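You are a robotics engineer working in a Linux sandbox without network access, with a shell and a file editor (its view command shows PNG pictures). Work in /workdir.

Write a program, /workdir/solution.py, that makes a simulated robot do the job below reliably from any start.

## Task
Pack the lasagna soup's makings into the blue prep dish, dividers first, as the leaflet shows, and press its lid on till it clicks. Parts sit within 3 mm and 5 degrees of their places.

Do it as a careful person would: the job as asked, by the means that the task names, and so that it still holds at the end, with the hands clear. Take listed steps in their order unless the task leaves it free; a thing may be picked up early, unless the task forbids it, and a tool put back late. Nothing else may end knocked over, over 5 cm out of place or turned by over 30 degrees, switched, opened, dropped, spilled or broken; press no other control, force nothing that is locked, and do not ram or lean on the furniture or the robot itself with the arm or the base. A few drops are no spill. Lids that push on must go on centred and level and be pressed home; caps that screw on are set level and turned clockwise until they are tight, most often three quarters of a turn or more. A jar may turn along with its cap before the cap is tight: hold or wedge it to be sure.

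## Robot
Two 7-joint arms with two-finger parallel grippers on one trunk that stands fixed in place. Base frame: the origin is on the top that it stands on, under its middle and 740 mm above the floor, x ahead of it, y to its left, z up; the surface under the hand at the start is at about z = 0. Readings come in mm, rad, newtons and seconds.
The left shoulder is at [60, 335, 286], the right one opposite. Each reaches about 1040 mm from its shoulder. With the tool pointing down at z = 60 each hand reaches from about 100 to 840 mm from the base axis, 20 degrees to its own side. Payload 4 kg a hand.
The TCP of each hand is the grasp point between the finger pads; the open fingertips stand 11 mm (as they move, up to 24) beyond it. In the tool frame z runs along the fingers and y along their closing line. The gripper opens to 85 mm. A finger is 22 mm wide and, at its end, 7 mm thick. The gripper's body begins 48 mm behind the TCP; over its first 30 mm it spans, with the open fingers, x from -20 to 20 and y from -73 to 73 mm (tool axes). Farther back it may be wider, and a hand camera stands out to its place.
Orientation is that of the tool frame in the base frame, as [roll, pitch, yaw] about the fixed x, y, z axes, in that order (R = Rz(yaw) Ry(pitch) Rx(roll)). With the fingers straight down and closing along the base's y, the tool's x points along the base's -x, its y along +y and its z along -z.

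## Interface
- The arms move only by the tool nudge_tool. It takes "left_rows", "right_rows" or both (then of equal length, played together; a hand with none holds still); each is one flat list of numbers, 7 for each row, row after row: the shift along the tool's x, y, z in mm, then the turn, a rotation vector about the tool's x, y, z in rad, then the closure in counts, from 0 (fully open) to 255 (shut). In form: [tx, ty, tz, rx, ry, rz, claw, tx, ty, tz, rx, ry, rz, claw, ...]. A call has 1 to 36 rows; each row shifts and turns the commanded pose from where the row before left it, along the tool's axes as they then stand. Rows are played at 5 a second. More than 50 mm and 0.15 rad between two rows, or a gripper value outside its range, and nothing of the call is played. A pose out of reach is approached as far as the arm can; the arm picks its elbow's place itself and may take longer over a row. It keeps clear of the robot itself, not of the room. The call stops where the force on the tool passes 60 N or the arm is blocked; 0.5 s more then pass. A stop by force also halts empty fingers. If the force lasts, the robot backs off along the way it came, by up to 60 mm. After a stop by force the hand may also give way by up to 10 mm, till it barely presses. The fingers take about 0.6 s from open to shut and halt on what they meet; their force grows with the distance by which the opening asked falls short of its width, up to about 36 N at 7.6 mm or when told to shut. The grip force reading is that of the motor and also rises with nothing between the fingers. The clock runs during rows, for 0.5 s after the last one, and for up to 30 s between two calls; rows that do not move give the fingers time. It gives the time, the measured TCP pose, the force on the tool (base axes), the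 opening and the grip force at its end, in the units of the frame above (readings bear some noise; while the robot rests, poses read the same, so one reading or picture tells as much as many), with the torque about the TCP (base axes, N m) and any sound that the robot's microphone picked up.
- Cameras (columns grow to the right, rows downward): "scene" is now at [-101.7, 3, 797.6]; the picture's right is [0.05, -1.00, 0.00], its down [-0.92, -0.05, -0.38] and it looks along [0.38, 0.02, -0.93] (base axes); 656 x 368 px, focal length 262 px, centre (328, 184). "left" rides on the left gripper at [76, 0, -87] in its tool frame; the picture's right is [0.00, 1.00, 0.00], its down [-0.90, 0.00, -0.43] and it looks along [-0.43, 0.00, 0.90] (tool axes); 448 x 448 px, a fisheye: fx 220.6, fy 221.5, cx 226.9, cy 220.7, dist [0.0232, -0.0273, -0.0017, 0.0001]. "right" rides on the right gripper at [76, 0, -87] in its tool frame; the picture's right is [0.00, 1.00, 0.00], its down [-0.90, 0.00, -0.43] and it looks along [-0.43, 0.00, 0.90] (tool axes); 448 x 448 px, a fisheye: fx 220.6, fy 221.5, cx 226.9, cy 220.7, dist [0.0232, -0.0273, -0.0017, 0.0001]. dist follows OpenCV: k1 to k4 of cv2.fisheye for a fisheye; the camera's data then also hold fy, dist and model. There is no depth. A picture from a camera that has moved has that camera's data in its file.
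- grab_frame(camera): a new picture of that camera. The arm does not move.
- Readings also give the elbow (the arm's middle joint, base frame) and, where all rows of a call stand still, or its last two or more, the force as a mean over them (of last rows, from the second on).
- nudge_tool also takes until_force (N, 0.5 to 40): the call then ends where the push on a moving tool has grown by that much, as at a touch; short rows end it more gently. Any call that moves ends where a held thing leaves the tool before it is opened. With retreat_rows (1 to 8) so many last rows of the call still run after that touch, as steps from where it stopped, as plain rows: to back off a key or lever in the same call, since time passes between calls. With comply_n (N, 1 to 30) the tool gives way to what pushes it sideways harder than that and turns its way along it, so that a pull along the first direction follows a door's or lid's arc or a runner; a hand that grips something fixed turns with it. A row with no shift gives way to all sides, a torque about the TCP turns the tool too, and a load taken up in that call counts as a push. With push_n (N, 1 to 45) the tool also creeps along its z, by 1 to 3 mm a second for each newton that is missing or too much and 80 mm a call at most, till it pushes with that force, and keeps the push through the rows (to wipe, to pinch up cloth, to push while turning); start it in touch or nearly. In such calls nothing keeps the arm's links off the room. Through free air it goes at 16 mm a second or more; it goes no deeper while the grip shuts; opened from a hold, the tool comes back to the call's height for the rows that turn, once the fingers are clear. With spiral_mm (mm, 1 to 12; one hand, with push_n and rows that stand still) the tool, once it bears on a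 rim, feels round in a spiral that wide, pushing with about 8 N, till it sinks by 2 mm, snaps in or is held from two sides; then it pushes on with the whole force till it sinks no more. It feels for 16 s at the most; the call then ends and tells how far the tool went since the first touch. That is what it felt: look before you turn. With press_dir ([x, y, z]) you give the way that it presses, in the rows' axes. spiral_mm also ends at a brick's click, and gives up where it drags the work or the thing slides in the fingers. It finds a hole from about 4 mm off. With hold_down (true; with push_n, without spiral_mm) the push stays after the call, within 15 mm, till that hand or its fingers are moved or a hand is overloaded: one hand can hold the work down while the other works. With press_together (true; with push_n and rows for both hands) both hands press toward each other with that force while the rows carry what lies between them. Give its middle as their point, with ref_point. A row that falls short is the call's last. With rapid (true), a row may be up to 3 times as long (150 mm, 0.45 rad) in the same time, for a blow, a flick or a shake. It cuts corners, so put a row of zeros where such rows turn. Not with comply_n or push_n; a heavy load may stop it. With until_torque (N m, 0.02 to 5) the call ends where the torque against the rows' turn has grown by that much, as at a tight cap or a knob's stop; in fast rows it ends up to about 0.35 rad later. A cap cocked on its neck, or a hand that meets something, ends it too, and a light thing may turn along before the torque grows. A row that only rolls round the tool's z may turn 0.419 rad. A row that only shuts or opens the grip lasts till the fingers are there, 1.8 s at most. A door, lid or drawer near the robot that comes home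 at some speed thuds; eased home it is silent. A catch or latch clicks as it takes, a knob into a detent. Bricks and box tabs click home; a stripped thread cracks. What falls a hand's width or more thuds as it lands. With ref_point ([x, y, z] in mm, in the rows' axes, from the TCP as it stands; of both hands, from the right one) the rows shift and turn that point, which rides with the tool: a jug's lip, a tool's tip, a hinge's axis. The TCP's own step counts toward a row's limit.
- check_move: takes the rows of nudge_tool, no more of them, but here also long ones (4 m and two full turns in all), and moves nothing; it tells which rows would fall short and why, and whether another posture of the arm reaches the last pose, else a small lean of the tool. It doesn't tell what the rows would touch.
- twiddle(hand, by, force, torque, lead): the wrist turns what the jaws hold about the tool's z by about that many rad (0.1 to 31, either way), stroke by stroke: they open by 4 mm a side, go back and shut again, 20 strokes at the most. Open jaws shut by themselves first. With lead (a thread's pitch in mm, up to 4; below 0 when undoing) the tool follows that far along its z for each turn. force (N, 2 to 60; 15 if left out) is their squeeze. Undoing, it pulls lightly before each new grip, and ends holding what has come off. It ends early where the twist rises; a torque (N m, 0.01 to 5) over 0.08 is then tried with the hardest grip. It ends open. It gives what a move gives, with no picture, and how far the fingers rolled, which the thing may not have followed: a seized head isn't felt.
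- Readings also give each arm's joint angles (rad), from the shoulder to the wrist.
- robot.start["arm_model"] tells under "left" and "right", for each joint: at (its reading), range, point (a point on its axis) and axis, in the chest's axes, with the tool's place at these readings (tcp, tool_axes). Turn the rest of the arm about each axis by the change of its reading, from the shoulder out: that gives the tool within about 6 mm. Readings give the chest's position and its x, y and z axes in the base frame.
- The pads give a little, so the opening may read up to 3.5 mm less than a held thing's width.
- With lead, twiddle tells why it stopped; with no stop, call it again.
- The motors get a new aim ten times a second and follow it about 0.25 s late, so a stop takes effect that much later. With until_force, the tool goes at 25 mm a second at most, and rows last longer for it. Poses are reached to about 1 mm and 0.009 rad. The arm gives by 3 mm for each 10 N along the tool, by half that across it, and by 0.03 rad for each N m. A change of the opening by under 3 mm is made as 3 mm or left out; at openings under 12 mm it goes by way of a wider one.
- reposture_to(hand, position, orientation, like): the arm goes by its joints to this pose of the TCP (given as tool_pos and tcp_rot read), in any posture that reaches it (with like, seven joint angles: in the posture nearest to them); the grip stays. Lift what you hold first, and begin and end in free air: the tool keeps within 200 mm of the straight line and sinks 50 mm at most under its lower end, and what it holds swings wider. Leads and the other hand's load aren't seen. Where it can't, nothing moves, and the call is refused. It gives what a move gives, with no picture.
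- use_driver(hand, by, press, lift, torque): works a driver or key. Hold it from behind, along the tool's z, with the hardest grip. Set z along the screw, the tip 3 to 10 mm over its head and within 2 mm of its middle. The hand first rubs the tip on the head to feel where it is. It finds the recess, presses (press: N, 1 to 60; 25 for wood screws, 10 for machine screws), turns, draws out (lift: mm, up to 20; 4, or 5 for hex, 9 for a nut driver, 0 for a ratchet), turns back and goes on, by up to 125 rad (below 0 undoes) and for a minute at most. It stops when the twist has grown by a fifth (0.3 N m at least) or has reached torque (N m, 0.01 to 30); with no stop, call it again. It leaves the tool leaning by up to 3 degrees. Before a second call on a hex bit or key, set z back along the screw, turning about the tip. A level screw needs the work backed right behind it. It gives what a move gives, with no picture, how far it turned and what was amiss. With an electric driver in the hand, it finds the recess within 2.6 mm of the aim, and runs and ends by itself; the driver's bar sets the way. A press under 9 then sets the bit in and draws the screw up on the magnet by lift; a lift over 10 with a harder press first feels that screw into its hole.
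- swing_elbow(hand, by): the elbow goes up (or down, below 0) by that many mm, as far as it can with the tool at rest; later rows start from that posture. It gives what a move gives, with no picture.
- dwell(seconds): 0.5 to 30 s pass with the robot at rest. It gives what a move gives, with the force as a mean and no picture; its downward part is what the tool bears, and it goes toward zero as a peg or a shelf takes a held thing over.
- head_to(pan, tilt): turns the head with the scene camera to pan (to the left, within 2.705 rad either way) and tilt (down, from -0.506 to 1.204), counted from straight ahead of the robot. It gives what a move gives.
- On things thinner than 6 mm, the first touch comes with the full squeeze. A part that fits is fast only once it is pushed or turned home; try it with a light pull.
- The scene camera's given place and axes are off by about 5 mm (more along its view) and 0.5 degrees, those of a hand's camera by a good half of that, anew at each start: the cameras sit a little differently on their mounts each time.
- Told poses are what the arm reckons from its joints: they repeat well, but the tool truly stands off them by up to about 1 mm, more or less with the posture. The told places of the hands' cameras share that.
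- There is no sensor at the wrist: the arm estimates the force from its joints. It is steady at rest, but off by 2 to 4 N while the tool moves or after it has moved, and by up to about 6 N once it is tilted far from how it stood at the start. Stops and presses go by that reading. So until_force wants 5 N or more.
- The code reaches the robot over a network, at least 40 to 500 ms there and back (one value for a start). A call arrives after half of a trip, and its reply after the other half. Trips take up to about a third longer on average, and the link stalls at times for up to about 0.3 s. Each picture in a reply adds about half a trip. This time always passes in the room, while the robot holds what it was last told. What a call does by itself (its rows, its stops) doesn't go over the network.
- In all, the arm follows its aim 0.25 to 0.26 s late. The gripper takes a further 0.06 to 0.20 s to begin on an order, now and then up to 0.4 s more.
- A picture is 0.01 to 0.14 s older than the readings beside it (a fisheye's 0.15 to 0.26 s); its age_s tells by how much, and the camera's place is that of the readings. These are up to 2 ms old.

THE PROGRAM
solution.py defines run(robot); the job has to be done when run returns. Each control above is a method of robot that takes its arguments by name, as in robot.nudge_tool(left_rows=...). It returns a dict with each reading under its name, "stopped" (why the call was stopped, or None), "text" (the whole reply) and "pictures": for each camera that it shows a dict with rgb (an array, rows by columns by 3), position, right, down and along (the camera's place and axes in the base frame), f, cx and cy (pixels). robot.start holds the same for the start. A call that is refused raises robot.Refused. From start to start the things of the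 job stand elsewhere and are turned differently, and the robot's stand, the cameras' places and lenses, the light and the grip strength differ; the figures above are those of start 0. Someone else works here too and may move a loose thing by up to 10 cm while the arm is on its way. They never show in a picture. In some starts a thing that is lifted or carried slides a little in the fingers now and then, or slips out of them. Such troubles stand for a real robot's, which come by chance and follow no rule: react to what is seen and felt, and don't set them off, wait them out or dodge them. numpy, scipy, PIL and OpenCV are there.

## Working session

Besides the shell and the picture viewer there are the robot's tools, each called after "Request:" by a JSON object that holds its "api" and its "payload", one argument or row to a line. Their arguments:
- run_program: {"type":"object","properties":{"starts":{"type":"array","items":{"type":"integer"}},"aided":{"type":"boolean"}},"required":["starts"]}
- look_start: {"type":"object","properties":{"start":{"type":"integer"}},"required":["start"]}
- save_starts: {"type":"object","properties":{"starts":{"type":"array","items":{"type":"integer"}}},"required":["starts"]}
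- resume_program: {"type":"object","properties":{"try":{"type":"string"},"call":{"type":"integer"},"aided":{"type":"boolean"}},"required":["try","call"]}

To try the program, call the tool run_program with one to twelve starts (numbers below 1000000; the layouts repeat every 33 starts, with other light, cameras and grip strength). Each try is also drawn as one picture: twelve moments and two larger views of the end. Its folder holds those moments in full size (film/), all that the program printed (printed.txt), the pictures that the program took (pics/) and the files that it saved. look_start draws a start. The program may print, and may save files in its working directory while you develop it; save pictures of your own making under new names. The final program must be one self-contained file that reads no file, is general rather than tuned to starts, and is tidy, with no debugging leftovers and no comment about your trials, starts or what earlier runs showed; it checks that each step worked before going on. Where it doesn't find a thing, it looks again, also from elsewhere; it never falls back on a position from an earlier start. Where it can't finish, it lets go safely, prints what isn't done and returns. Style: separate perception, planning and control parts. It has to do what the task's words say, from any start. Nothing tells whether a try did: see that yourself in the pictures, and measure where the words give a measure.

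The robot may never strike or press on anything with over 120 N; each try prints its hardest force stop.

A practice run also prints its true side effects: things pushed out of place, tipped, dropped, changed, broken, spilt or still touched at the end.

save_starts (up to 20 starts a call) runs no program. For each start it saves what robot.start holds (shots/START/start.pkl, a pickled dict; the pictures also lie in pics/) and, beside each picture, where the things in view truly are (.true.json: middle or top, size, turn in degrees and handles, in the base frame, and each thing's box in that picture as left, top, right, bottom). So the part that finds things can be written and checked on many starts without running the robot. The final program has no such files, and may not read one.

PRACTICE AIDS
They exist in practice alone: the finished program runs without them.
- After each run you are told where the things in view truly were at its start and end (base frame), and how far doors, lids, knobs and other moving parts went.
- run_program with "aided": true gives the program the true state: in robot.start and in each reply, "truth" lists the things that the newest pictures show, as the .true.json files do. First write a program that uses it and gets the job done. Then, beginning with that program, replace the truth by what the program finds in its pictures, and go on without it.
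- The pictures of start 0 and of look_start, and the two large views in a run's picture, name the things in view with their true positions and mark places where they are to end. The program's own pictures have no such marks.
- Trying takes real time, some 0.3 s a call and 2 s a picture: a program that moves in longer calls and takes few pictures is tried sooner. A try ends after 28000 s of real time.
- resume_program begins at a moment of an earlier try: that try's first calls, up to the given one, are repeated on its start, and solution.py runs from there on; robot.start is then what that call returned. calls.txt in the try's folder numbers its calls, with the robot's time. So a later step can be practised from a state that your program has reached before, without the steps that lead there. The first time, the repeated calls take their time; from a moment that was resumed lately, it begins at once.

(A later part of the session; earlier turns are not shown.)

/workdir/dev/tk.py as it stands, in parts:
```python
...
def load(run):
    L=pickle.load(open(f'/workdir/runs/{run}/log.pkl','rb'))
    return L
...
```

Request:
{"api": "run_program", "payload": {
  "starts": [100,101,102,103,104,105],
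  "aided": true
}}

```text
start 100: the program ran to its end; ended at 153 s after 98 calls; force stops 0; side effects: none; picture: runs/024_start100/film.png
truly, at the start (base frame, mm): prep dish middle [302.0, -6.0, 29.0], turned 147.0 degrees; long divider middle [220.0, -315.0, 30.0], turned -56.0 degrees; short divider middle [180.0, -342.0, 30.0], turned -56.0 degrees; browned sausage middle [448.0, 303.0, 19.0], turned -105.0 degrees; browned sausage middle [495.0, 287.0, 19.0], turned -110.0 degrees; lasagna noodle bundle middle [194.0, 181.0, 13.0], turned -165.0 degrees; onion tub middle [287.0, 313.0, 21.0], turned -45.0 degrees; spinach tub middle [495.0, 105.0, 21.0], turned 161.0 degrees; dish lid middle [387.0, -335.0, 17.0], turned 90.0 degrees; oblong plate middle [472.0, 295.0, 6.0], turned -108.0 degrees; leaflet middle [680.0, -62.0, 133.0], turned -91.0 degrees; divider holder middle [200.0, -329.0, 10.0], turned -56.0 degrees
truly, at the end (base frame, mm): prep dish middle [302.0, -4.0, 29.0], turned 147.0 degrees; long divider middle [302.0, -4.0, 30.0], turned 147.0 degrees; short divider middle [277.0, 11.0, 64.0], turned -123.0 degrees; browned sausage middle [448.0, 303.0, 19.0], turned -105.0 degrees; browned sausage middle [495.0, 287.0, 19.0], turned -110.0 degrees; lasagna noodle bundle middle [194.0, 181.0, 13.0], turned -165.0 degrees; spinach tub middle [495.0, 105.0, 21.0], turned 161.0 degrees; dish lid middle [387.0, -335.0, 17.0], turned 90.0 degrees; divider holder middle [200.0, -329.0, 10.0], turned -56.0 degrees
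   SLID long divider [-1.93 -0.45 -0.41] tilt 0 ang 0.2 call 23
long divider placed [1. 0.]
short divider: it is not in the fingers
   MOVED short divider [ 180. -342.    6.] [ 188. -354.    6.] call 50
   left hand out of reach, approached as far as the arm can row 1 (row 1: joint 4 at its end (1 is at the shoulder); short by 5.0 mm and 0.0 rad)
   left hand out of reach, approached as far as the arm can row 6 (row 6: joint 4 at its end (1 is at the shoulder); short by 7.0 mm and 0.0 rad)
short divider: caught 33 mm over its place
   SLID short divider [ 0.83 -0.73  4.89] tilt 7 ang 0.2 call 69
   SLID short divider [-0.17 -0.47 -0.5 ] tilt 7 ang 0.0 call 73
short divider: caught 34 mm over its place
   SLID short divider [0.08 0.05 0.5 ] tilt 7 ang 0.0 call 79
   SLID short divider [ 0.2   0.25 -0.1 ] tilt 7 ang 0.0 call 83
short divider: caught 32 mm over its place
short divider: it does not go in
   stub: tipped {'name': 'short divider', 'centre': [277.0, 11.0, 64.0], 'size': [149.0, 4.0, 48.0], 'yaw': -123.0, 'tilt': 12, 'foot_top_z': [24.0, 103.0]}
Not finished: tipped. Not in place: short divider, first sausage, second sausage, noodle bundle, onion tub, spinach tub, lid.
cpu 3 pics 19

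start 101: the program ran to its end; ended at 408 s after 289 calls; force stops 0; side effects: none; picture: runs/024_start101/film.png
truly, at the start (base frame, mm): prep dish middle [332.0, 134.0, 29.0], turned 3.0 degrees; long divider middle [231.0, -149.0, 30.0], turned -80.0 degrees; short divider middle [183.0, -157.0, 30.0], turned -80.0 degrees; browned sausage middle [467.0, 461.0, 19.0], turned -87.0 degrees; browned sausage middle [517.0, 461.0, 19.0], turned -92.0 degrees; lasagna noodle bundle middle [250.0, 444.0, 13.0], turned -48.0 degrees; onion tub middle [362.0, 325.0, 21.0], turned 37.0 degrees; spinach tub middle [480.0, 278.0, 21.0], turned 145.0 degrees; dish lid middle [557.0, -257.0, 17.0], turned -167.0 degrees; oblong plate middle [492.0, 461.0, 6.0], turned -90.0 degrees; leaflet middle [671.0, 100.0, 133.0], turned -81.0 degrees; divider holder middle [207.0, -153.0, 10.0], turned -80.0 degrees
truly, at the end (base frame, mm): prep dish middle [332.0, 134.0, 29.0], turned 3.0 degrees; long divider middle [332.0, 134.0, 30.0], turned 3.0 degrees; short divider middle [362.0, 135.0, 30.0], turned -87.0 degrees; browned sausage middle [467.0, 460.0, 19.0], turned -80.0 degrees; browned sausage middle [517.0, 461.0, 19.0], turned -92.0 degrees; lasagna noodle bundle middle [250.0, 444.0, 13.0], turned -48.0 degrees; onion tub middle [362.0, 325.0, 21.0], turned 37.0 degrees; spinach tub middle [480.0, 278.0, 21.0], turned 145.0 degrees; dish lid middle [557.0, -257.0, 17.0], turned -167.0 degrees; oblong plate middle [492.0, 461.0, 6.0], turned -90.0 degrees; leaflet middle [671.0, 100.0, 133.0], turned -81.0 degrees
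call 95
first sausage: it does not come to lie over its place
   SLID first sausage [-1.2  -0.3  -0.62] tilt 6 ang 5.8 call 117
   SLID first sausage [-0.83 -0.27  0.19] tilt 11 ang 5.6 call 120
   SLID first sausage [-1.63  0.85 -0.26] tilt 17 ang 5.7 call 123
   SLID first sausage [-0.88 -0.37 -0.07] tilt 23 ang 5.6 call 127
   SLID first sausage [-2.05  0.21  0.21] tilt 28 ang 5.8 call 131
   SLID first sausage [-0.97  0.01 -0.54] tilt 34 ang 5.6 call 135
   SLID first sausage [-2.23 -0.25  0.92] tilt 40 ang 5.6 call 139
first sausage: it does not come to lie over its place
   SLID first sausage [-1.51 -0.01 -0.58] tilt 6 ang 5.6 call 161
   SLID first sausage [-0.98 -0.53  0.45] tilt 11 ang 5.5 call 165
   SLID first sausage [-1.26  0.21 -0.61] tilt 17 ang 5.5 call 169
   SLID first sausage [-1.38 -0.13  0.29] tilt 22 ang 5.8 call 173
   SLID first sausage [-1.58 -0.16  0.4 ] tilt 28 ang 5.6 call 177
   SLID first sausage [-0.79  0.81 -0.89] tilt 34 ang 5.6 call 181
   SLID first sausage [-2.22 -0.55  0.79] tilt 39 ang 5.6 call 185
first sausage: it does not come to lie over its place
   SLID first sausage [-1.16 -0.67 -0.52] tilt 6 ang 5.8 call 206
   SLID first sausage [-1.16  0.64  0.14] tilt 11 ang 5.4 call 210
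   SLID first sausage [-1.74 -0.27 -0.53] tilt 17 ang 5.8 call 214
   SLID first sausage [-0.84  0.06  0.7 ] tilt 23 ang 5.5 call 218
   SLID first sausage [-1.38 -0.26  0.31] tilt 28 ang 5.8 call 222
   SLID first sausage [-1.62  0.   -0.14] tilt 34 ang 5.8 call 226
   SLID first sausage [-1.9  -0.03 -0.76] tilt 40 ang 5.6 call 230
first sausage: it does not come to lie over its place
   MOVED first sausage [466. 464.   5.] [466. 460.   5.] call 243
   SLID first sausage [-0.94  0.41 -0.14] tilt 6 ang 5.6 call 251
   SLID first sausage [-1.76 -0.25 -0.13] tilt 11 ang 5.6 call 254
   SLID first sausage [-1.26 -0.36 -0.01] tilt 17 ang 5.7 call 258
   SLID first sausage [-0.89  0.1   0.56] tilt 23 ang 5.8 call 262
   SLID first sausage [-1.5  -0.38  0.08] tilt 28 ang 5.5 call 265
   SLID first sausage [-0.98  0.08 -0.74] tilt 34 ang 5.7 call 269
   SLID first sausage [-1.5   0.65 -0.11] tilt 40 ang 5.6 call 273
first sausage: it does not come to lie over its place
   stub: tipped {'name': 'browned sausage', 'centre': [467.0, 460.0, 19.0], 'size': [109.0, 29.0, 28.0], 'yaw': -80.0, 'tilt': 36, 'foot_top_z': [-1.0, 38.0]}
Not finished: tipped. Not in place: first sausage, second sausage, noodle bundle, onion tub, spinach tub, lid.
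cpu 4 pics 59

start 102: the program ran to its end; ended at 411 s after 325 calls; force stops 0; side effects: none; picture: runs/024_start102/film.png
truly, at the start (base frame, mm): prep dish middle [398.0, 46.0, 29.0], turned -84.0 degrees; long divider middle [192.0, -186.0, 30.0], turned -120.0 degrees; short divider middle [150.0, -162.0, 30.0], turned -120.0 degrees; browned sausage middle [470.0, 367.0, 19.0], turned -79.0 degrees; browned sausage middle [519.0, 374.0, 19.0], turned -84.0 degrees; lasagna noodle bundle middle [310.0, 255.0, 13.0], turned 180.0 degrees; onion tub middle [168.0, 342.0, 21.0], turned 55.0 degrees; spinach tub middle [246.0, -8.0, 21.0], turned 153.0 degrees; dish lid middle [469.0, -362.0, 17.0], turned -172.0 degrees; oblong plate middle [494.0, 370.0, 6.0], turned -82.0 degrees; leaflet middle [673.0, 30.0, 133.0], turned -82.0 degrees; divider holder middle [171.0, -174.0, 10.0], turned -120.0 degrees
truly, at the end (base frame, mm): prep dish middle [398.0, 46.0, 29.0], turned -84.0 degrees; long divider middle [398.0, 46.0, 30.0], turned -84.0 degrees; short divider middle [402.0, 16.0, 30.0], turned -174.0 degrees; browned sausage middle [467.0, 369.0, 19.0], turned -80.0 degrees; browned sausage middle [519.0, 374.0, 19.0], turned -84.0 degrees; lasagna noodle bundle middle [310.0, 255.0, 13.0], turned 180.0 degrees; onion tub middle [168.0, 342.0, 21.0], turned 55.0 degrees; spinach tub middle [246.0, -8.0, 21.0], turned 153.0 degrees; dish lid middle [469.0, -362.0, 17.0], turned -172.0 degrees; oblong plate middle [495.0, 370.0, 6.0], turned -82.0 degrees; leaflet middle [673.0, 30.0, 133.0], turned -82.0 degrees
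 SLID first sausage [-1.1  -0.43  0.46] tilt 29 ang 5.8 call 133
   SLID first sausage [-2.08  0.41 -0.11] tilt 34 ang 5.7 call 137
   SLID first sausage [-1.21 -0.06 -0.18] tilt 40 ang 5.8 call 141
first sausage: it does not come to lie over its place
   SLID first sausage [-1.03  0.01 -0.84] tilt 6 ang 5.8 call 162
   SLID first sausage [-1.16  0.19  0.1 ] tilt 11 ang 5.6 call 165
   SLID first sausage [-1.33 -0.52 -0.06] tilt 17 ang 5.5 call 168
   SLID first sausage [-2.14  0.76 -0.18] tilt 22 ang 5.8 call 172
   SLID first sausage [-0.74 -0.27 -0.34] tilt 28 ang 5.4 call 176
   SLID first sausage [-2.   -0.55  0.71] tilt 34 ang 5.8 call 179
   SLID first sausage [-1.4   0.79  0.4 ] tilt 39 ang 5.7 call 183
first sausage: it does not come to lie over its place
   SLID first sausage [-1.3   0.46 -0.5 ] tilt 5 ang 5.7 call 204
   SLID first sausage [-1.13 -0.53 -0.17] tilt 11 ang 5.6 call 208
   SLID first sausage [-2.07  0.35  0.44] tilt 17 ang 5.6 call 212
   SLID first sausage [-1.4  -0.27 -0.47] tilt 23 ang 5.9 call 216
   SLID first sausage [-1.04  0.    0.54] tilt 28 ang 5.8 call 220
   SLID first sausage [-1.37  0.52 -0.4 ] tilt 34 ang 5.7 call 224
   SLID first sausage [-1.87  0.06 -0.09] tilt 40 ang 5.7 call 228
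first sausage: it does not come to lie over its place
   SLID first sausage [-1.1   0.22 -0.83] tilt 6 ang 5.8 call 250
   SLID first sausage [-1.54 -0.75 -0.58] tilt 12 ang 5.8 call 254
   SLID first sausage [-1.79  0.94  0.4 ] tilt 17 ang 5.6 call 258
   SLID first sausage [-0.75 -0.02  0.58] tilt 23 ang 5.6 call 262
   SLID first sausage [-1.13 -0.51 -0.44] tilt 29 ang 5.8 call 266
   SLID first sausage [-1.66 -0.28  0.41] tilt 34 ang 5.5 call 270
   SLID first sausage [-2.12 -0.06 -0.56] tilt 40 ang 5.7 call 273
first sausage: it does not come to lie over its place
   SLID first sausage [-1.34  0.45 -0.9 ] tilt 6 ang 5.7 call 293
   SLID first sausage [-1.51  0.13 -0.02] tilt 11 ang 5.5 call 297
   SLID first sausage [-0.94 -0.23  0.57] tilt 17 ang 5.6 call 301
   SLID first sausage [-1.59 -0.07 -0.35] tilt 22 ang 5.5 call 305
   SLID first sausage [-1.71  0.63  0.45] tilt 28 ang 5.5 call 309
   SLID first sausage [-0.55 -0.43 -0.12] tilt 33 ang 5.7 call 312
   SLID first sausage [-1.67  0.06  0.39] tilt 39 ang 5.7 call 316
first sausage: it does not come to lie over its place
Not finished: too many setbacks with the first sausage. Not in place: first sausage, second sausage, noodle bundle, onion tub, spinach tub, lid.
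cpu 4 pics 67

start 103: the program ran to its end; ended at 355 s after 211 calls; force stops 0; side effects: none; picture: runs/024_start103/film.png
truly, at the start (base frame, mm): prep dish middle [306.0, 160.0, 29.0], turned 178.0 degrees; long divider middle [246.0, -202.0, 30.0], turned -105.0 degrees; short divider middle [199.0, -189.0, 30.0], turned -105.0 degrees; browned sausage middle [324.0, 459.0, 19.0], turned -107.0 degrees; browned sausage middle [371.0, 442.0, 19.0], turned -112.0 degrees; lasagna noodle bundle middle [81.0, 462.0, 13.0], turned 47.0 degrees; onion tub middle [80.0, 217.0, 21.0], turned 79.0 degrees; spinach tub middle [194.0, 321.0, 21.0], turned -73.0 degrees; dish lid middle [415.0, -222.0, 17.0], turned -102.0 degrees; oblong plate middle [348.0, 450.0, 6.0], turned -110.0 degrees; leaflet middle [657.0, 73.0, 133.0], turned -91.0 degrees; divider holder middle [222.0, -196.0, 10.0], turned -105.0 degrees
truly, at the end (base frame, mm): prep dish middle [306.0, 160.0, 29.0], turned 178.0 degrees; long divider middle [306.0, 159.0, 30.0], turned 178.0 degrees; short divider middle [276.0, 161.0, 30.0], turned -92.0 degrees; browned sausage middle [354.0, 102.0, 20.0], turned 178.0 degrees; browned sausage middle [345.0, 105.0, 47.0], turned 180.0 degrees; lasagna noodle bundle middle [81.0, 462.0, 13.0], turned 47.0 degrees; onion tub middle [80.0, 217.0, 21.0], turned 79.0 degrees; spinach tub middle [194.0, 321.0, 21.0], turned -73.0 degrees; dish lid middle [415.0, -222.0, 17.0], turned -102.0 degrees; oblong plate middle [348.0, 450.0, 6.0], turned -110.0 degrees
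 call 53
long divider: caught 31 mm over its place
long divider: it does not go in
long divider placed [0. 0.]
   SLID short divider [-0.27 -0.49 -2.21] tilt 3 ang 0.2 call 100
   SLID short divider [ 0.09  0.2  -0.4 ] tilt 3 ang 0.0 call 104
short divider placed [0.05 0.  ]
   SLID first sausage [-1.51  0.02 -0.69] tilt 6 ang 5.7 call 123
   SLID first sausage [-2.07  0.04 -0.38] tilt 12 ang 5.8 call 127
   SLID first sausage [-0.71 -0.92  0.65] tilt 18 ang 5.9 call 131
   SLID first sausage [-1.71  0.09 -0.06] tilt 23 ang 5.7 call 135
   SLID first sausage [-0.91  0.6  -0.25] tilt 29 ang 5.6 call 139
   SLID first sausage [-1.98  0.32  0.45] tilt 35 ang 5.7 call 143
   SLID first sausage [-1.81 -0.93 -0.86] tilt 40 ang 5.7 call 147
first sausage: it does not come to lie over its place
   left hand out of reach, approached as far as the arm can row 3 (row 3: joint 4, 6 at its end (1 is at the shoulder); short by 6.0 mm and 0.0 rad)
   left hand out of reach, approached as far as the arm can row 5 (row 5: joint 4, 6 at its end (1 is at the shoulder); short by 6.0 mm and 0.017 rad)
   left hand out of reach, approached as far as the arm can row 5 (row 5: joint 4, 6 at its end (1 is at the shoulder); short by 6.0 mm and 0.017 rad)
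   left hand out of reach, approached as far as the arm can row 5 (row 5: joint 4, 6 at its end (1 is at the shoulder); short by 5.0 mm and 0.017 rad)
   left hand out of reach, approached as far as the arm can row 3 (row 3: joint 4, 6 at its end (1 is at the shoulder); short by 5.0 mm and 0.017 rad)
   MOVED first sausage [324. 459.   5.] [371. 442.   5.] call 162
   SLID first sausage [-1.44  0.35 -0.79] tilt 5 ang 5.6 call 174
   SLID first sausage [-1.02 -0.73 -0.76] tilt 11 ang 5.6 call 178
   SLID first sausage [-2.09  0.45  0.73] tilt 17 ang 5.6 call 182
   SLID first sausage [-1.31 -0.33 -0.36] tilt 22 ang 5.7 call 186
   SLID first sausage [-1.37  0.73  0.84] tilt 28 ang 5.9 call 190
   SLID first sausage [-1.55 -0.76 -0.2 ] tilt 34 ang 5.5 call 194
   SLID first sausage [-1.38  0.42 -0.41] tilt 40 ang 5.9 call 198
first sausage: it does not come to lie over its place
   MOVED first sausage [371. 442.   5.] [345. 105.  33.] call 210
first sausage: no hand gets to it
first sausage: no hand gets to it
first sausage: no hand gets to it
first sausage: no hand gets to it
Not finished: too many setbacks with the first sausage. Not in place: first sausage, second sausage, noodle bundle, onion tub, spinach tub, lid.
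cpu 4 pics 41

start 104: the program ran to its end; ended at 53 s after 32 calls; force stops 0; side effects: none; picture: runs/024_start104/film.png
truly, at the start (base frame, mm): prep dish middle [408.0, -68.0, 29.0], turned -76.0 degrees; long divider middle [176.0, -206.0, 30.0], turned -77.0 degrees; short divider middle [129.0, -217.0, 30.0], turned -77.0 degrees; browned sausage middle [466.0, 272.0, 19.0], turned -83.0 degrees; browned sausage middle [515.0, 275.0, 19.0], turned -88.0 degrees; lasagna noodle bundle middle [227.0, 308.0, 13.0], turned -138.0 degrees; onion tub middle [232.0, -16.0, 21.0], turned 80.0 degrees; spinach tub middle [105.0, 141.0, 21.0], turned 56.0 degrees; dish lid middle [382.0, -376.0, 17.0], turned 115.0 degrees; oblong plate middle [490.0, 273.0, 6.0], turned -86.0 degrees; leaflet middle [679.0, -98.0, 133.0], turned -80.0 degrees
truly, at the end (base frame, mm): prep dish middle [408.0, -68.0, 29.0], turned -76.0 degrees; long divider middle [400.0, -89.0, 36.0], turned -87.0 degrees; short divider middle [129.0, -217.0, 30.0], turned -77.0 degrees; browned sausage middle [466.0, 272.0, 19.0], turned -83.0 degrees; browned sausage middle [515.0, 275.0, 19.0], turned -88.0 degrees; lasagna noodle bundle middle [227.0, 308.0, 13.0], turned -138.0 degrees; onion tub middle [232.0, -16.0, 21.0], turned 80.0 degrees; spinach tub middle [105.0, 141.0, 21.0], turned 56.0 degrees; dish lid middle [382.0, -376.0, 17.0], turned 115.0 degrees; divider holder middle [153.0, -212.0, 10.0], turned -77.0 degrees
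long divider: the left arm was stopped on its way
   stub: tipped {'name': 'long divider', 'centre': [400.0, -89.0, 36.0], 'size': [209.0, 4.0, 48.0], 'yaw': -87.0, 'tilt': 87, 'foot_top_z': [6.0, 67.0]}
Not finished: tipped. Not in place: long divider, short divider, first sausage, second sausage, noodle bundle, onion tub, spinach tub, lid.
cpu 1 pics 6

start 105: the program ran to its end; ended at 419 s after 270 calls; force stops 0; side effects: none; picture: runs/024_start105/film.png
truly, at the start (base frame, mm): prep dish middle [405.0, 32.0, 29.0], turned 103.0 degrees; long divider middle [228.0, -247.0, 30.0], turned -120.0 degrees; short divider middle [186.0, -223.0, 30.0], turned -120.0 degrees; browned sausage middle [514.0, 395.0, 19.0], turned -110.0 degrees; browned sausage middle [560.0, 375.0, 19.0], turned -115.0 degrees; lasagna noodle bundle middle [342.0, 293.0, 13.0], turned 49.0 degrees; onion tub middle [518.0, 209.0, 21.0], turned -107.0 degrees; spinach tub middle [234.0, 65.0, 21.0], turned -143.0 degrees; dish lid middle [428.0, -381.0, 17.0], turned 77.0 degrees; leaflet middle [673.0, 47.0, 133.0], turned -88.0 degrees; divider holder middle [207.0, -235.0, 10.0], turned -120.0 degrees; oblong plate middle [537.0, 385.0, 6.0], turned -113.0 degrees
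truly, at the end (base frame, mm): prep dish middle [404.0, 35.0, 29.0], turned 104.0 degrees; long divider middle [403.0, 35.0, 30.0], turned 104.0 degrees; short divider middle [397.0, 64.0, 30.0], turned -166.0 degrees; browned sausage middle [431.0, 29.0, 42.0], turned 126.0 degrees; browned sausage middle [359.0, -3.0, 20.0], turned 103.0 degrees; lasagna noodle bundle middle [342.0, 293.0, 13.0], turned 49.0 degrees; onion tub middle [518.0, 209.0, 21.0], turned -107.0 degrees; spinach tub middle [234.0, 65.0, 21.0], turned -143.0 degrees; dish lid middle [428.0, -381.0, 17.0], turned 77.0 degrees; oblong plate middle [537.0, 385.0, 6.0], turned -113.0 degrees; leaflet middle [673.0, 47.0, 133.0], turned -88.0 degrees
LID long divider [-0.33 -0.08  0.19] tilt 15 ang 0.3 call 50
   MOVED prep dish [405.  32.   0.] [404.  35.   0.] call 50
   SLID long divider [-0.4 -0.3  0.3] tilt 15 ang 0.8 call 54
   SLID long divider [-0.06  0.35 -0.8 ] tilt 15 ang 0.2 call 58
long divider: caught 24 mm over its place
long divider: it does not go in
   SLID long divider [ 0.6  -0.5  -5.31] tilt 0 ang 0.3 call 82
long divider placed [0. 0.]
   MOVED short divider [ 186. -223.    6.] [ 189. -224.    6.] call 98
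short divider placed [0.75 0.  ]
   SLID first sausage [-0.11 -0.05 -0.62] tilt 6 ang 5.6 call 130
   SLID first sausage [-2.06 -0.79  0.  ] tilt 11 ang 5.7 call 134
   SLID first sausage [-0.51  0.25  0.54] tilt 17 ang 5.7 call 138
   SLID first sausage [-1.53  0.34 -0.34] tilt 22 ang 5.4 call 142
   SLID first sausage [-1.17  0.06  0.47] tilt 28 ang 5.6 call 146
   SLID first sausage [-1.87  0.41 -0.16] tilt 34 ang 5.4 call 150
   SLID first sausage [-1.47 -0.62 -0.28] tilt 39 ang 5.8 call 154
first sausage: it does not come to lie over its place
   MOVED first sausage [514. 395.   5.] [503. 368.   5.] call 170
   SLID first sausage [-0.38  0.66 -0.81] tilt 6 ang 5.8 call 182
   SLID first sausage [-1.35 -0.33  0.53] tilt 12 ang 5.8 call 186
   SLID first sausage [-2.02 -0.27 -0.57] tilt 18 ang 5.7 call 190
   SLID first sausage [-1.09 -0.03  0.34] tilt 23 ang 5.7 call 194
   SLID first sausage [-1.02  0.47  0.12] tilt 29 ang 5.8 call 198
   SLID first sausage [-2.44 -0.18  0.53] tilt 35 ang 6.0 call 202
   SLID first sausage [-1.06 -0.56 -0.05] tilt 41 ang 5.7 call 206
first sausage: it does not come to lie over its place
   MOVED first sausage [503. 368.   5.] [560. 375.   5.] call 219
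   SLID first sausage [-0.25 -0.26 -1.  ] tilt 6 ang 5.6 call 232
   SLID first sausage [-1.5  -0.6   0.64] tilt 12 ang 5.8 call 236
   SLID first sausage [-1.34  0.23 -0.19] tilt 17 ang 5.5 call 240
   SLID first sausage [-1.91  0.2   0.16] tilt 23 ang 5.8 call 244
   SLID first sausage [-1.63  0.21 -0.59] tilt 29 ang 5.8 call 248
   SLID first sausage [-1.15 -0.52  0.34] tilt 34 ang 5.4 call 252
   SLID first sausage [-1.15  0.41  0.37] tilt 40 ang 5.6 call 256
first sausage: it does not come to lie over its place
   stub: tipped {'name': 'browned sausage', 'centre': [431.0, 29.0, 42.0], 'size': [109.0, 29.0, 28.0], 'yaw': 126.0, 'tilt': 37, 'foot_top_z': [-2.0, 86.0]}
Not finished: tipped. Not in place: first sausage, second sausage, noodle bundle, onion tub, spinach tub, lid.
cpu 4 pics 52
```

```bash
cd /workdir; cat > dev/trace.py <<'E'
import pickle,sys,numpy as np
from scipy.spatial.transform import Rotation as Rot
np.set_printoptions(precision=1,suppress=True,linewidth=200)
R=pickle.load(open(f'/workdir/runs/{sys.argv[1]}/rec.pkl','rb')); name=sys.argv[2]; a,b=int(sys.argv[3]),int(sys.argv[4])
h='left'
for i,(n,kw,r) in enumerate(R['calls']):
    if 'left_rows' in kw or kw.get('hand')=='left': h='left'
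    if 'right_rows' in kw or kw.get('hand')=='right': h='right'
    if a<=i+1<=b and h+'_tool_pos' in r:
        Rm=Rot.from_euler('xyz',r[h+'_tcp_rot']).as_matrix(); p=np.array(r[h+'_tool_pos'])
        s=[(t['centre'],'rel',(Rm.T@(t['centre']-p)).round(1).tolist(),t['yaw'],t.get('tilt')) for t in r.get('truth',[]) if name in t['name']]
        print(i+1,n[:5],r['time_s'],h[0],p,'lean',round(np.degrees(np.arccos(-Rm[2,2]))),'gap',r[h+'_finger_gap'],r[h+'_gripper_force'],'F',r[h+'_contact_force'],(r.get('stopped') or '')[:70],r.get('heard',''),*s[:2])
E
echo 104; python3 dev/trace.py 024_start104 'long' 14 32; echo 100; python3 dev/trace.py 024_start100 'long' 16 24;  python3 dev/trace.py 024_start100 'short' 38 70
```

```text
104
14 dwell 25.6 l [ 175.8 -206.   135.4] lean 0 gap 30.2 0.1 F [1.2, -0.3, -0.1]   ([176.0, -206.0, 30.0], 'rel', [0.5, -0.1, 105.4], -77.0, 0)
16 nudge 26.6 l [ 175.8 -206.   135.4] lean 0 gap 30.2 0.0 F [1.1, 0.0, -0.1]   ([176.0, -206.0, 30.0], 'rel', [0.5, -0.1, 105.4], -77.0, 0)
17 nudge 30.6 l [ 175.9 -205.9   56.1] lean 0 gap 30.2 0.1 F [1.5, 0.8, 1.5]   ([176.0, -206.0, 30.0], 'rel', [0.2, -0.1, 26.1], -77.0, 0)
19 nudge 32.1 l [ 176.2 -206.    56.4] lean 0 gap 4.0 28.6 F [1.8, 1.0, 1.2]   ([176.0, -207.0, 30.0], 'rel', [1.0, 0.4, 26.4], -77.0, 0)
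20 nudge 34.1 l [ 175.9 -206.4  135.2] lean 0 gap 4.0 28.1 F [-0.6, -0.2, -0.6]   ([175.0, -207.0, 109.0], 'rel', [0.5, 1.0, 26.2], -77.0, 0)
21 repos 36.4 l [401.  -75.2 135.2] lean 0 gap 0.0 23.8 F [-1.7, 0.4, 0.3] stopped (left hand): the held thing left the tool; the commanded pose   ([400.0, -89.0, 36.0], 'rel', [12.9, 4.2, 99.2], -87.0, 87) ([490.0, 273.0, 6.0], 'rel', [-316.5, -170.9, 128.3], -86.0, 0)
22 repos 38.6 l [ 175.5 -206.2  134.8] lean 0 gap 0.0 23.5 F [1.6, 0.1, -0.2]   ([400.0, -89.0, 36.0], 'rel', [-63.7, -244.5, 100.2], -87.0, 87)
23 nudge 39.6 l [ 175.8 -206.2  135.1] lean 0 gap 0.0 23.7 F [1.5, 0.0, -0.5]   ([400.0, -89.0, 36.0], 'rel', [-64.0, -244.5, 99.9], -87.0, 87)
24 nudge 43.6 l [ 175.7 -205.6   55.2] lean 0 gap 0.0 23.6 F [-0.3, 0.3, 1.1]   ([400.0, -89.0, 36.0], 'rel', [-63.2, -244.7, 20.0], -87.0, 87)
25 nudge 44.9 l [ 175.7 -205.6   55.1] lean 0 gap 11.9 0.1 F [-0.3, 0.4, 1.1]   ([400.0, -89.0, 36.0], 'rel', [-63.2, -244.7, 19.9], -87.0, 87)
26 nudge 46.9 l [ 175.7 -206.3  134.6] lean 0 gap 11.9 0.0 F [-0.9, 0.8, -0.3]   ([400.0, -89.0, 36.0], 'rel', [-63.6, -244.7, 99.4], -87.0, 87)
27 repos 48.2 l [ 175.7 -206.3  134.3] lean 0 gap 11.9 0.0 F [-0.8, 0.7, -0.5]   ([400.0, -89.0, 36.0], 'rel', [-63.6, -244.7, 99.1], -87.0, 87)
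28 nudge 49.5 l [ 175.7 -206.3  134.3] lean 0 gap 29.9 0.0 F [-0.8, 0.7, -0.3]   ([400.0, -89.0, 36.0], 'rel', [-63.6, -244.7, 99.1], -87.0, 87)
30 dwell 50.7 l [ 175.7 -206.2  134.3] lean 0 gap 29.9 0.1 F [-0.8, 0.7, -0.3]   ([400.0, -89.0, 36.0], 'rel', [-63.5, -244.7, 99.1], -87.0, 87)
32 nudge 52.6 l [ 175.8 -206.2  195.4] lean 0 gap 29.9 0.1 F [0.8, -0.8, 0.1]   ([400.0, -89.0, 36.0], 'rel', [-63.6, -244.4, 160.2], -87.0, 87)
100
16 nudge 25.6 l [ 219.7 -315.2  135.2] lean 0 gap 30.4 0.0 F [-1.0, 1.3, -0.2]   ([220.0, -315.0, 30.0], 'rel', [-0.2, 0.4, 105.2], -56.0, 0)
17 nudge 29.7 l [ 220.1 -314.7   56.7] lean 0 gap 30.4 0.0 F [-0.1, 0.7, 0.0]   ([220.0, -315.0, 30.0], 'rel', [-0.2, -0.2, 26.7], -56.0, 0)
19 nudge 31.3 l [ 220.1 -314.7   56.9] lean 0 gap 4.0 29.8 F [0.1, 0.5, -0.2]   ([220.0, -315.0, 30.0], 'rel', [-0.2, -0.2, 26.9], -56.0, 0)
20 nudge 33.4 l [ 219.7 -315.5  135.5] lean 0 gap 4.0 30.2 F [-0.1, 1.4, -1.9]   ([220.0, -315.0, 109.0], 'rel', [0.2, 0.6, 26.5], -56.0, 0)
21 repos 43.3 l [302.1  -6.1 134.9] lean 0 gap 4.0 29.3 F [-0.3, 0.8, -0.9]   ([304.0, -7.0, 108.0], 'rel', [2.0, -0.3, 26.9], 147.0, 0) ([472.0, 295.0, 6.0], 'rel', [-22.8, -345.2, 128.3], -108.0, 0)
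22 dwell 44.4 l [302.1  -6.2 134.8] lean 0 gap 4.0 29.6 F [-0.1, 0.8, -0.9]   ([304.0, -7.0, 108.0], 'rel', [2.0, -0.4, 26.8], 147.0, 0) ([472.0, 295.0, 6.0], 'rel', [-22.9, -345.3, 128.2], -108.0, 0)
24 nudge 45.7 l [300.2  -5.4 134.5] lean 0 gap 4.0 30.1 F [-1.6, 1.0, -1.9]   ([302.0, -6.0, 108.0], 'rel', [1.8, -0.5, 26.5], 147.0, 0) ([472.0, 295.0, 6.0], 'rel', [-21.0, -345.6, 127.9], -108.0, 0)
38 dwell 68.0 l [ 196.3 -367.2  134.5] lean 0 gap 29.6 0.1 F [-0.6, 0.3, 1.0]   ([180.0, -342.0, 30.0], 'rel', [-29.8, -0.4, 104.6], -56.0, 0)
40 nudge 69.3 l [ 196.3 -367.2  134.5] lean 0 gap 29.6 0.0 F [-0.6, 0.2, 1.1]   ([180.0, -342.0, 30.0], 'rel', [-29.8, -0.4, 104.6], -56.0, 0)
41 nudge 73.3 l [ 196.2 -366.8   58.2] lean 0 gap 29.6 0.1 F [-0.8, 1.0, 0.7]   ([180.0, -342.0, 30.0], 'rel', [-29.6, -0.4, 28.3], -56.0, 0)
43 nudge 75.0 l [ 196.2 -366.8   58.3] lean 0 gap 4.0 30.0 F [-0.8, 0.8, 0.8]   ([180.0, -342.0, 30.0], 'rel', [-29.6, -0.4, 28.4], -56.0, 0)
44 nudge 77.0 l [ 196.9 -366.6  135.1] lean 0 gap 0.0 27.1 F [-0.7, -0.1, 0.5] stopped in row 7 (left hand): the held thing left the tool; the comman  ([189.0, -354.0, 30.0], 'rel', [-14.7, -0.3, 105.1], -56.0, 2)
45 nudge 78.3 l [ 196.9 -366.6  135.2] lean 0 gap 6.0 0.0 F [-0.7, 0.3, 0.6]   ([188.0, -354.0, 30.0], 'rel', [-15.2, 0.5, 105.2], -56.0, 0)
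46 repos 79.5 l [ 196.9 -366.6  135.2] lean 0 gap 6.0 0.1 F [-0.8, 0.1, 0.5]   ([188.0, -354.0, 30.0], 'rel', [-15.2, 0.5, 105.2], -56.0, 0)
47 nudge 81.0 l [ 196.9 -366.6  135.1] lean 0 gap 30.0 0.1 F [-0.6, 0.1, 0.6]   ([188.0, -354.0, 30.0], 'rel', [-15.2, 0.5, 105.1], -56.0, 0)
49 dwell 82.3 l [ 196.9 -366.6  135.1] lean 0 gap 30.0 0.0 F [-0.5, 0.2, 0.4]   ([188.0, -354.0, 30.0], 'rel', [-15.2, 0.5, 105.1], -56.0, 0)
51 nudge 83.7 l [ 202.7 -375.1  135. ] lean 0 gap 30.0 0.1 F [-1.3, 0.0, 0.1]   ([188.0, -354.0, 30.0], 'rel', [-26.2, 0.2, 104.9], -56.0, 0)
52 nudge 87.8 l [ 204.6 -377.9   57.9] lean 0 gap 30.0 0.0 F [-1.6, 0.1, 0.7]   ([188.0, -354.0, 30.0], 'rel', [-29.0, 0.5, 28.0], -56.0, 0)
54 nudge 89.0 l [ 204.5 -377.9   57.6] lean 0 gap 30.0 0.2 F [-1.8, 0.0, 0.7]   ([188.0, -354.0, 30.0], 'rel', [-29.0, 0.4, 27.7], -56.0, 0)
55 nudge 90.5 l [ 204.6 -377.9   57.6] lean 0 gap 4.0 29.8 F [-2.0, 0.0, 0.7]   ([189.0, -354.0, 30.0], 'rel', [-28.5, -0.3, 27.7], -56.0, 0)
56 nudge 93.4 l [ 204.2 -376.6  127.8] lean 0 gap 4.0 29.2 F [-0.9, 0.6, -0.4]   ([188.0, -353.0, 100.0], 'rel', [-28.8, 0.3, 27.6], -56.0, 1)
57 repos 99.0 l [260.3 -15.1 135.4] lean 0 gap 4.0 30.2 F [-1.0, 0.5, 0.7]   ([277.0, 9.0, 107.0], 'rel', [-29.3, -0.9, 28.5], -123.0, 0)
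58 dwell 100.2 l [260.5 -15.  135.2] lean 0 gap 4.0 30.0 F [-1.2, 0.6, 0.2]   ([278.0, 9.0, 107.0], 'rel', [-29.6, -1.6, 28.3], -123.0, 0)
60 nudge 101.4 l [260.5 -15.  135.2] lean 0 gap 4.0 29.9 F [-1.0, 0.4, 0.3]   ([278.0, 9.0, 107.0], 'rel', [-29.6, -1.6, 28.3], -123.0, 0)
61 nudge 103.1 l [260.3 -14.7 116.8] lean 0 gap 4.0 30.1 F [-1.7, 2.0, -0.4]   ([278.0, 10.0, 89.0], 'rel', [-30.3, -1.5, 27.9], -123.0, 0)
62 dwell 104.2 l [260.4 -14.8 117.1] lean 0 gap 4.0 30.4 F [-1.3, 1.5, -0.4]   ([278.0, 10.0, 89.0], 'rel', [-30.3, -1.3, 28.2], -123.0, 0)
64 nudge 105.5 l [260.4 -14.8 117.1] lean 0 gap 4.0 29.5 F [-1.6, 1.7, -0.4]   ([278.0, 10.0, 89.0], 'rel', [-30.3, -1.3, 28.2], -123.0, 0)
65 nudge 107.7 l [259.2 -16.6  91.6] lean 0 gap 4.0 30.4 F [-3.9, -1.1, -1.9] stopped in row 8 (left hand): the force on the tool changed by as much  ([277.0, 8.0, 68.0], 'rel', [-30.2, -1.3, 23.7], -124.0, 7)
66 nudge 108.9 l [259.1 -16.1  91.4] lean 0 gap 4.0 30.3 F [-3.4, -1.8, -1.6] stopped in row 3 (left hand): the force on the tool changed by as much  ([277.0, 9.0, 67.0], 'rel', [-30.8, -1.0, 24.4], -124.0, 7)
67 nudge 110.6 l [260.6 -14.6 135.8] lean 0 gap 4.0 29.2 F [-2.2, 0.1, -0.6]   ([278.0, 10.0, 112.0], 'rel', [-30.2, -1.2, 23.7], -123.0, 7)
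68 dwell 111.7 l [260.5 -14.4 135.5] lean 0 gap 4.0 29.8 F [-2.7, 0.0, -0.6]   ([278.0, 11.0, 112.0], 'rel', [-30.8, -0.8, 23.5], -123.0, 7)
70 nudge 113.0 l [259.3 -14.5 135.4] lean 0 gap 4.0 30.2 F [-2.2, -0.2, 0.0]   ([277.0, 11.0, 112.0], 'rel', [-31.0, -0.9, 23.4], -123.0, 7)
```

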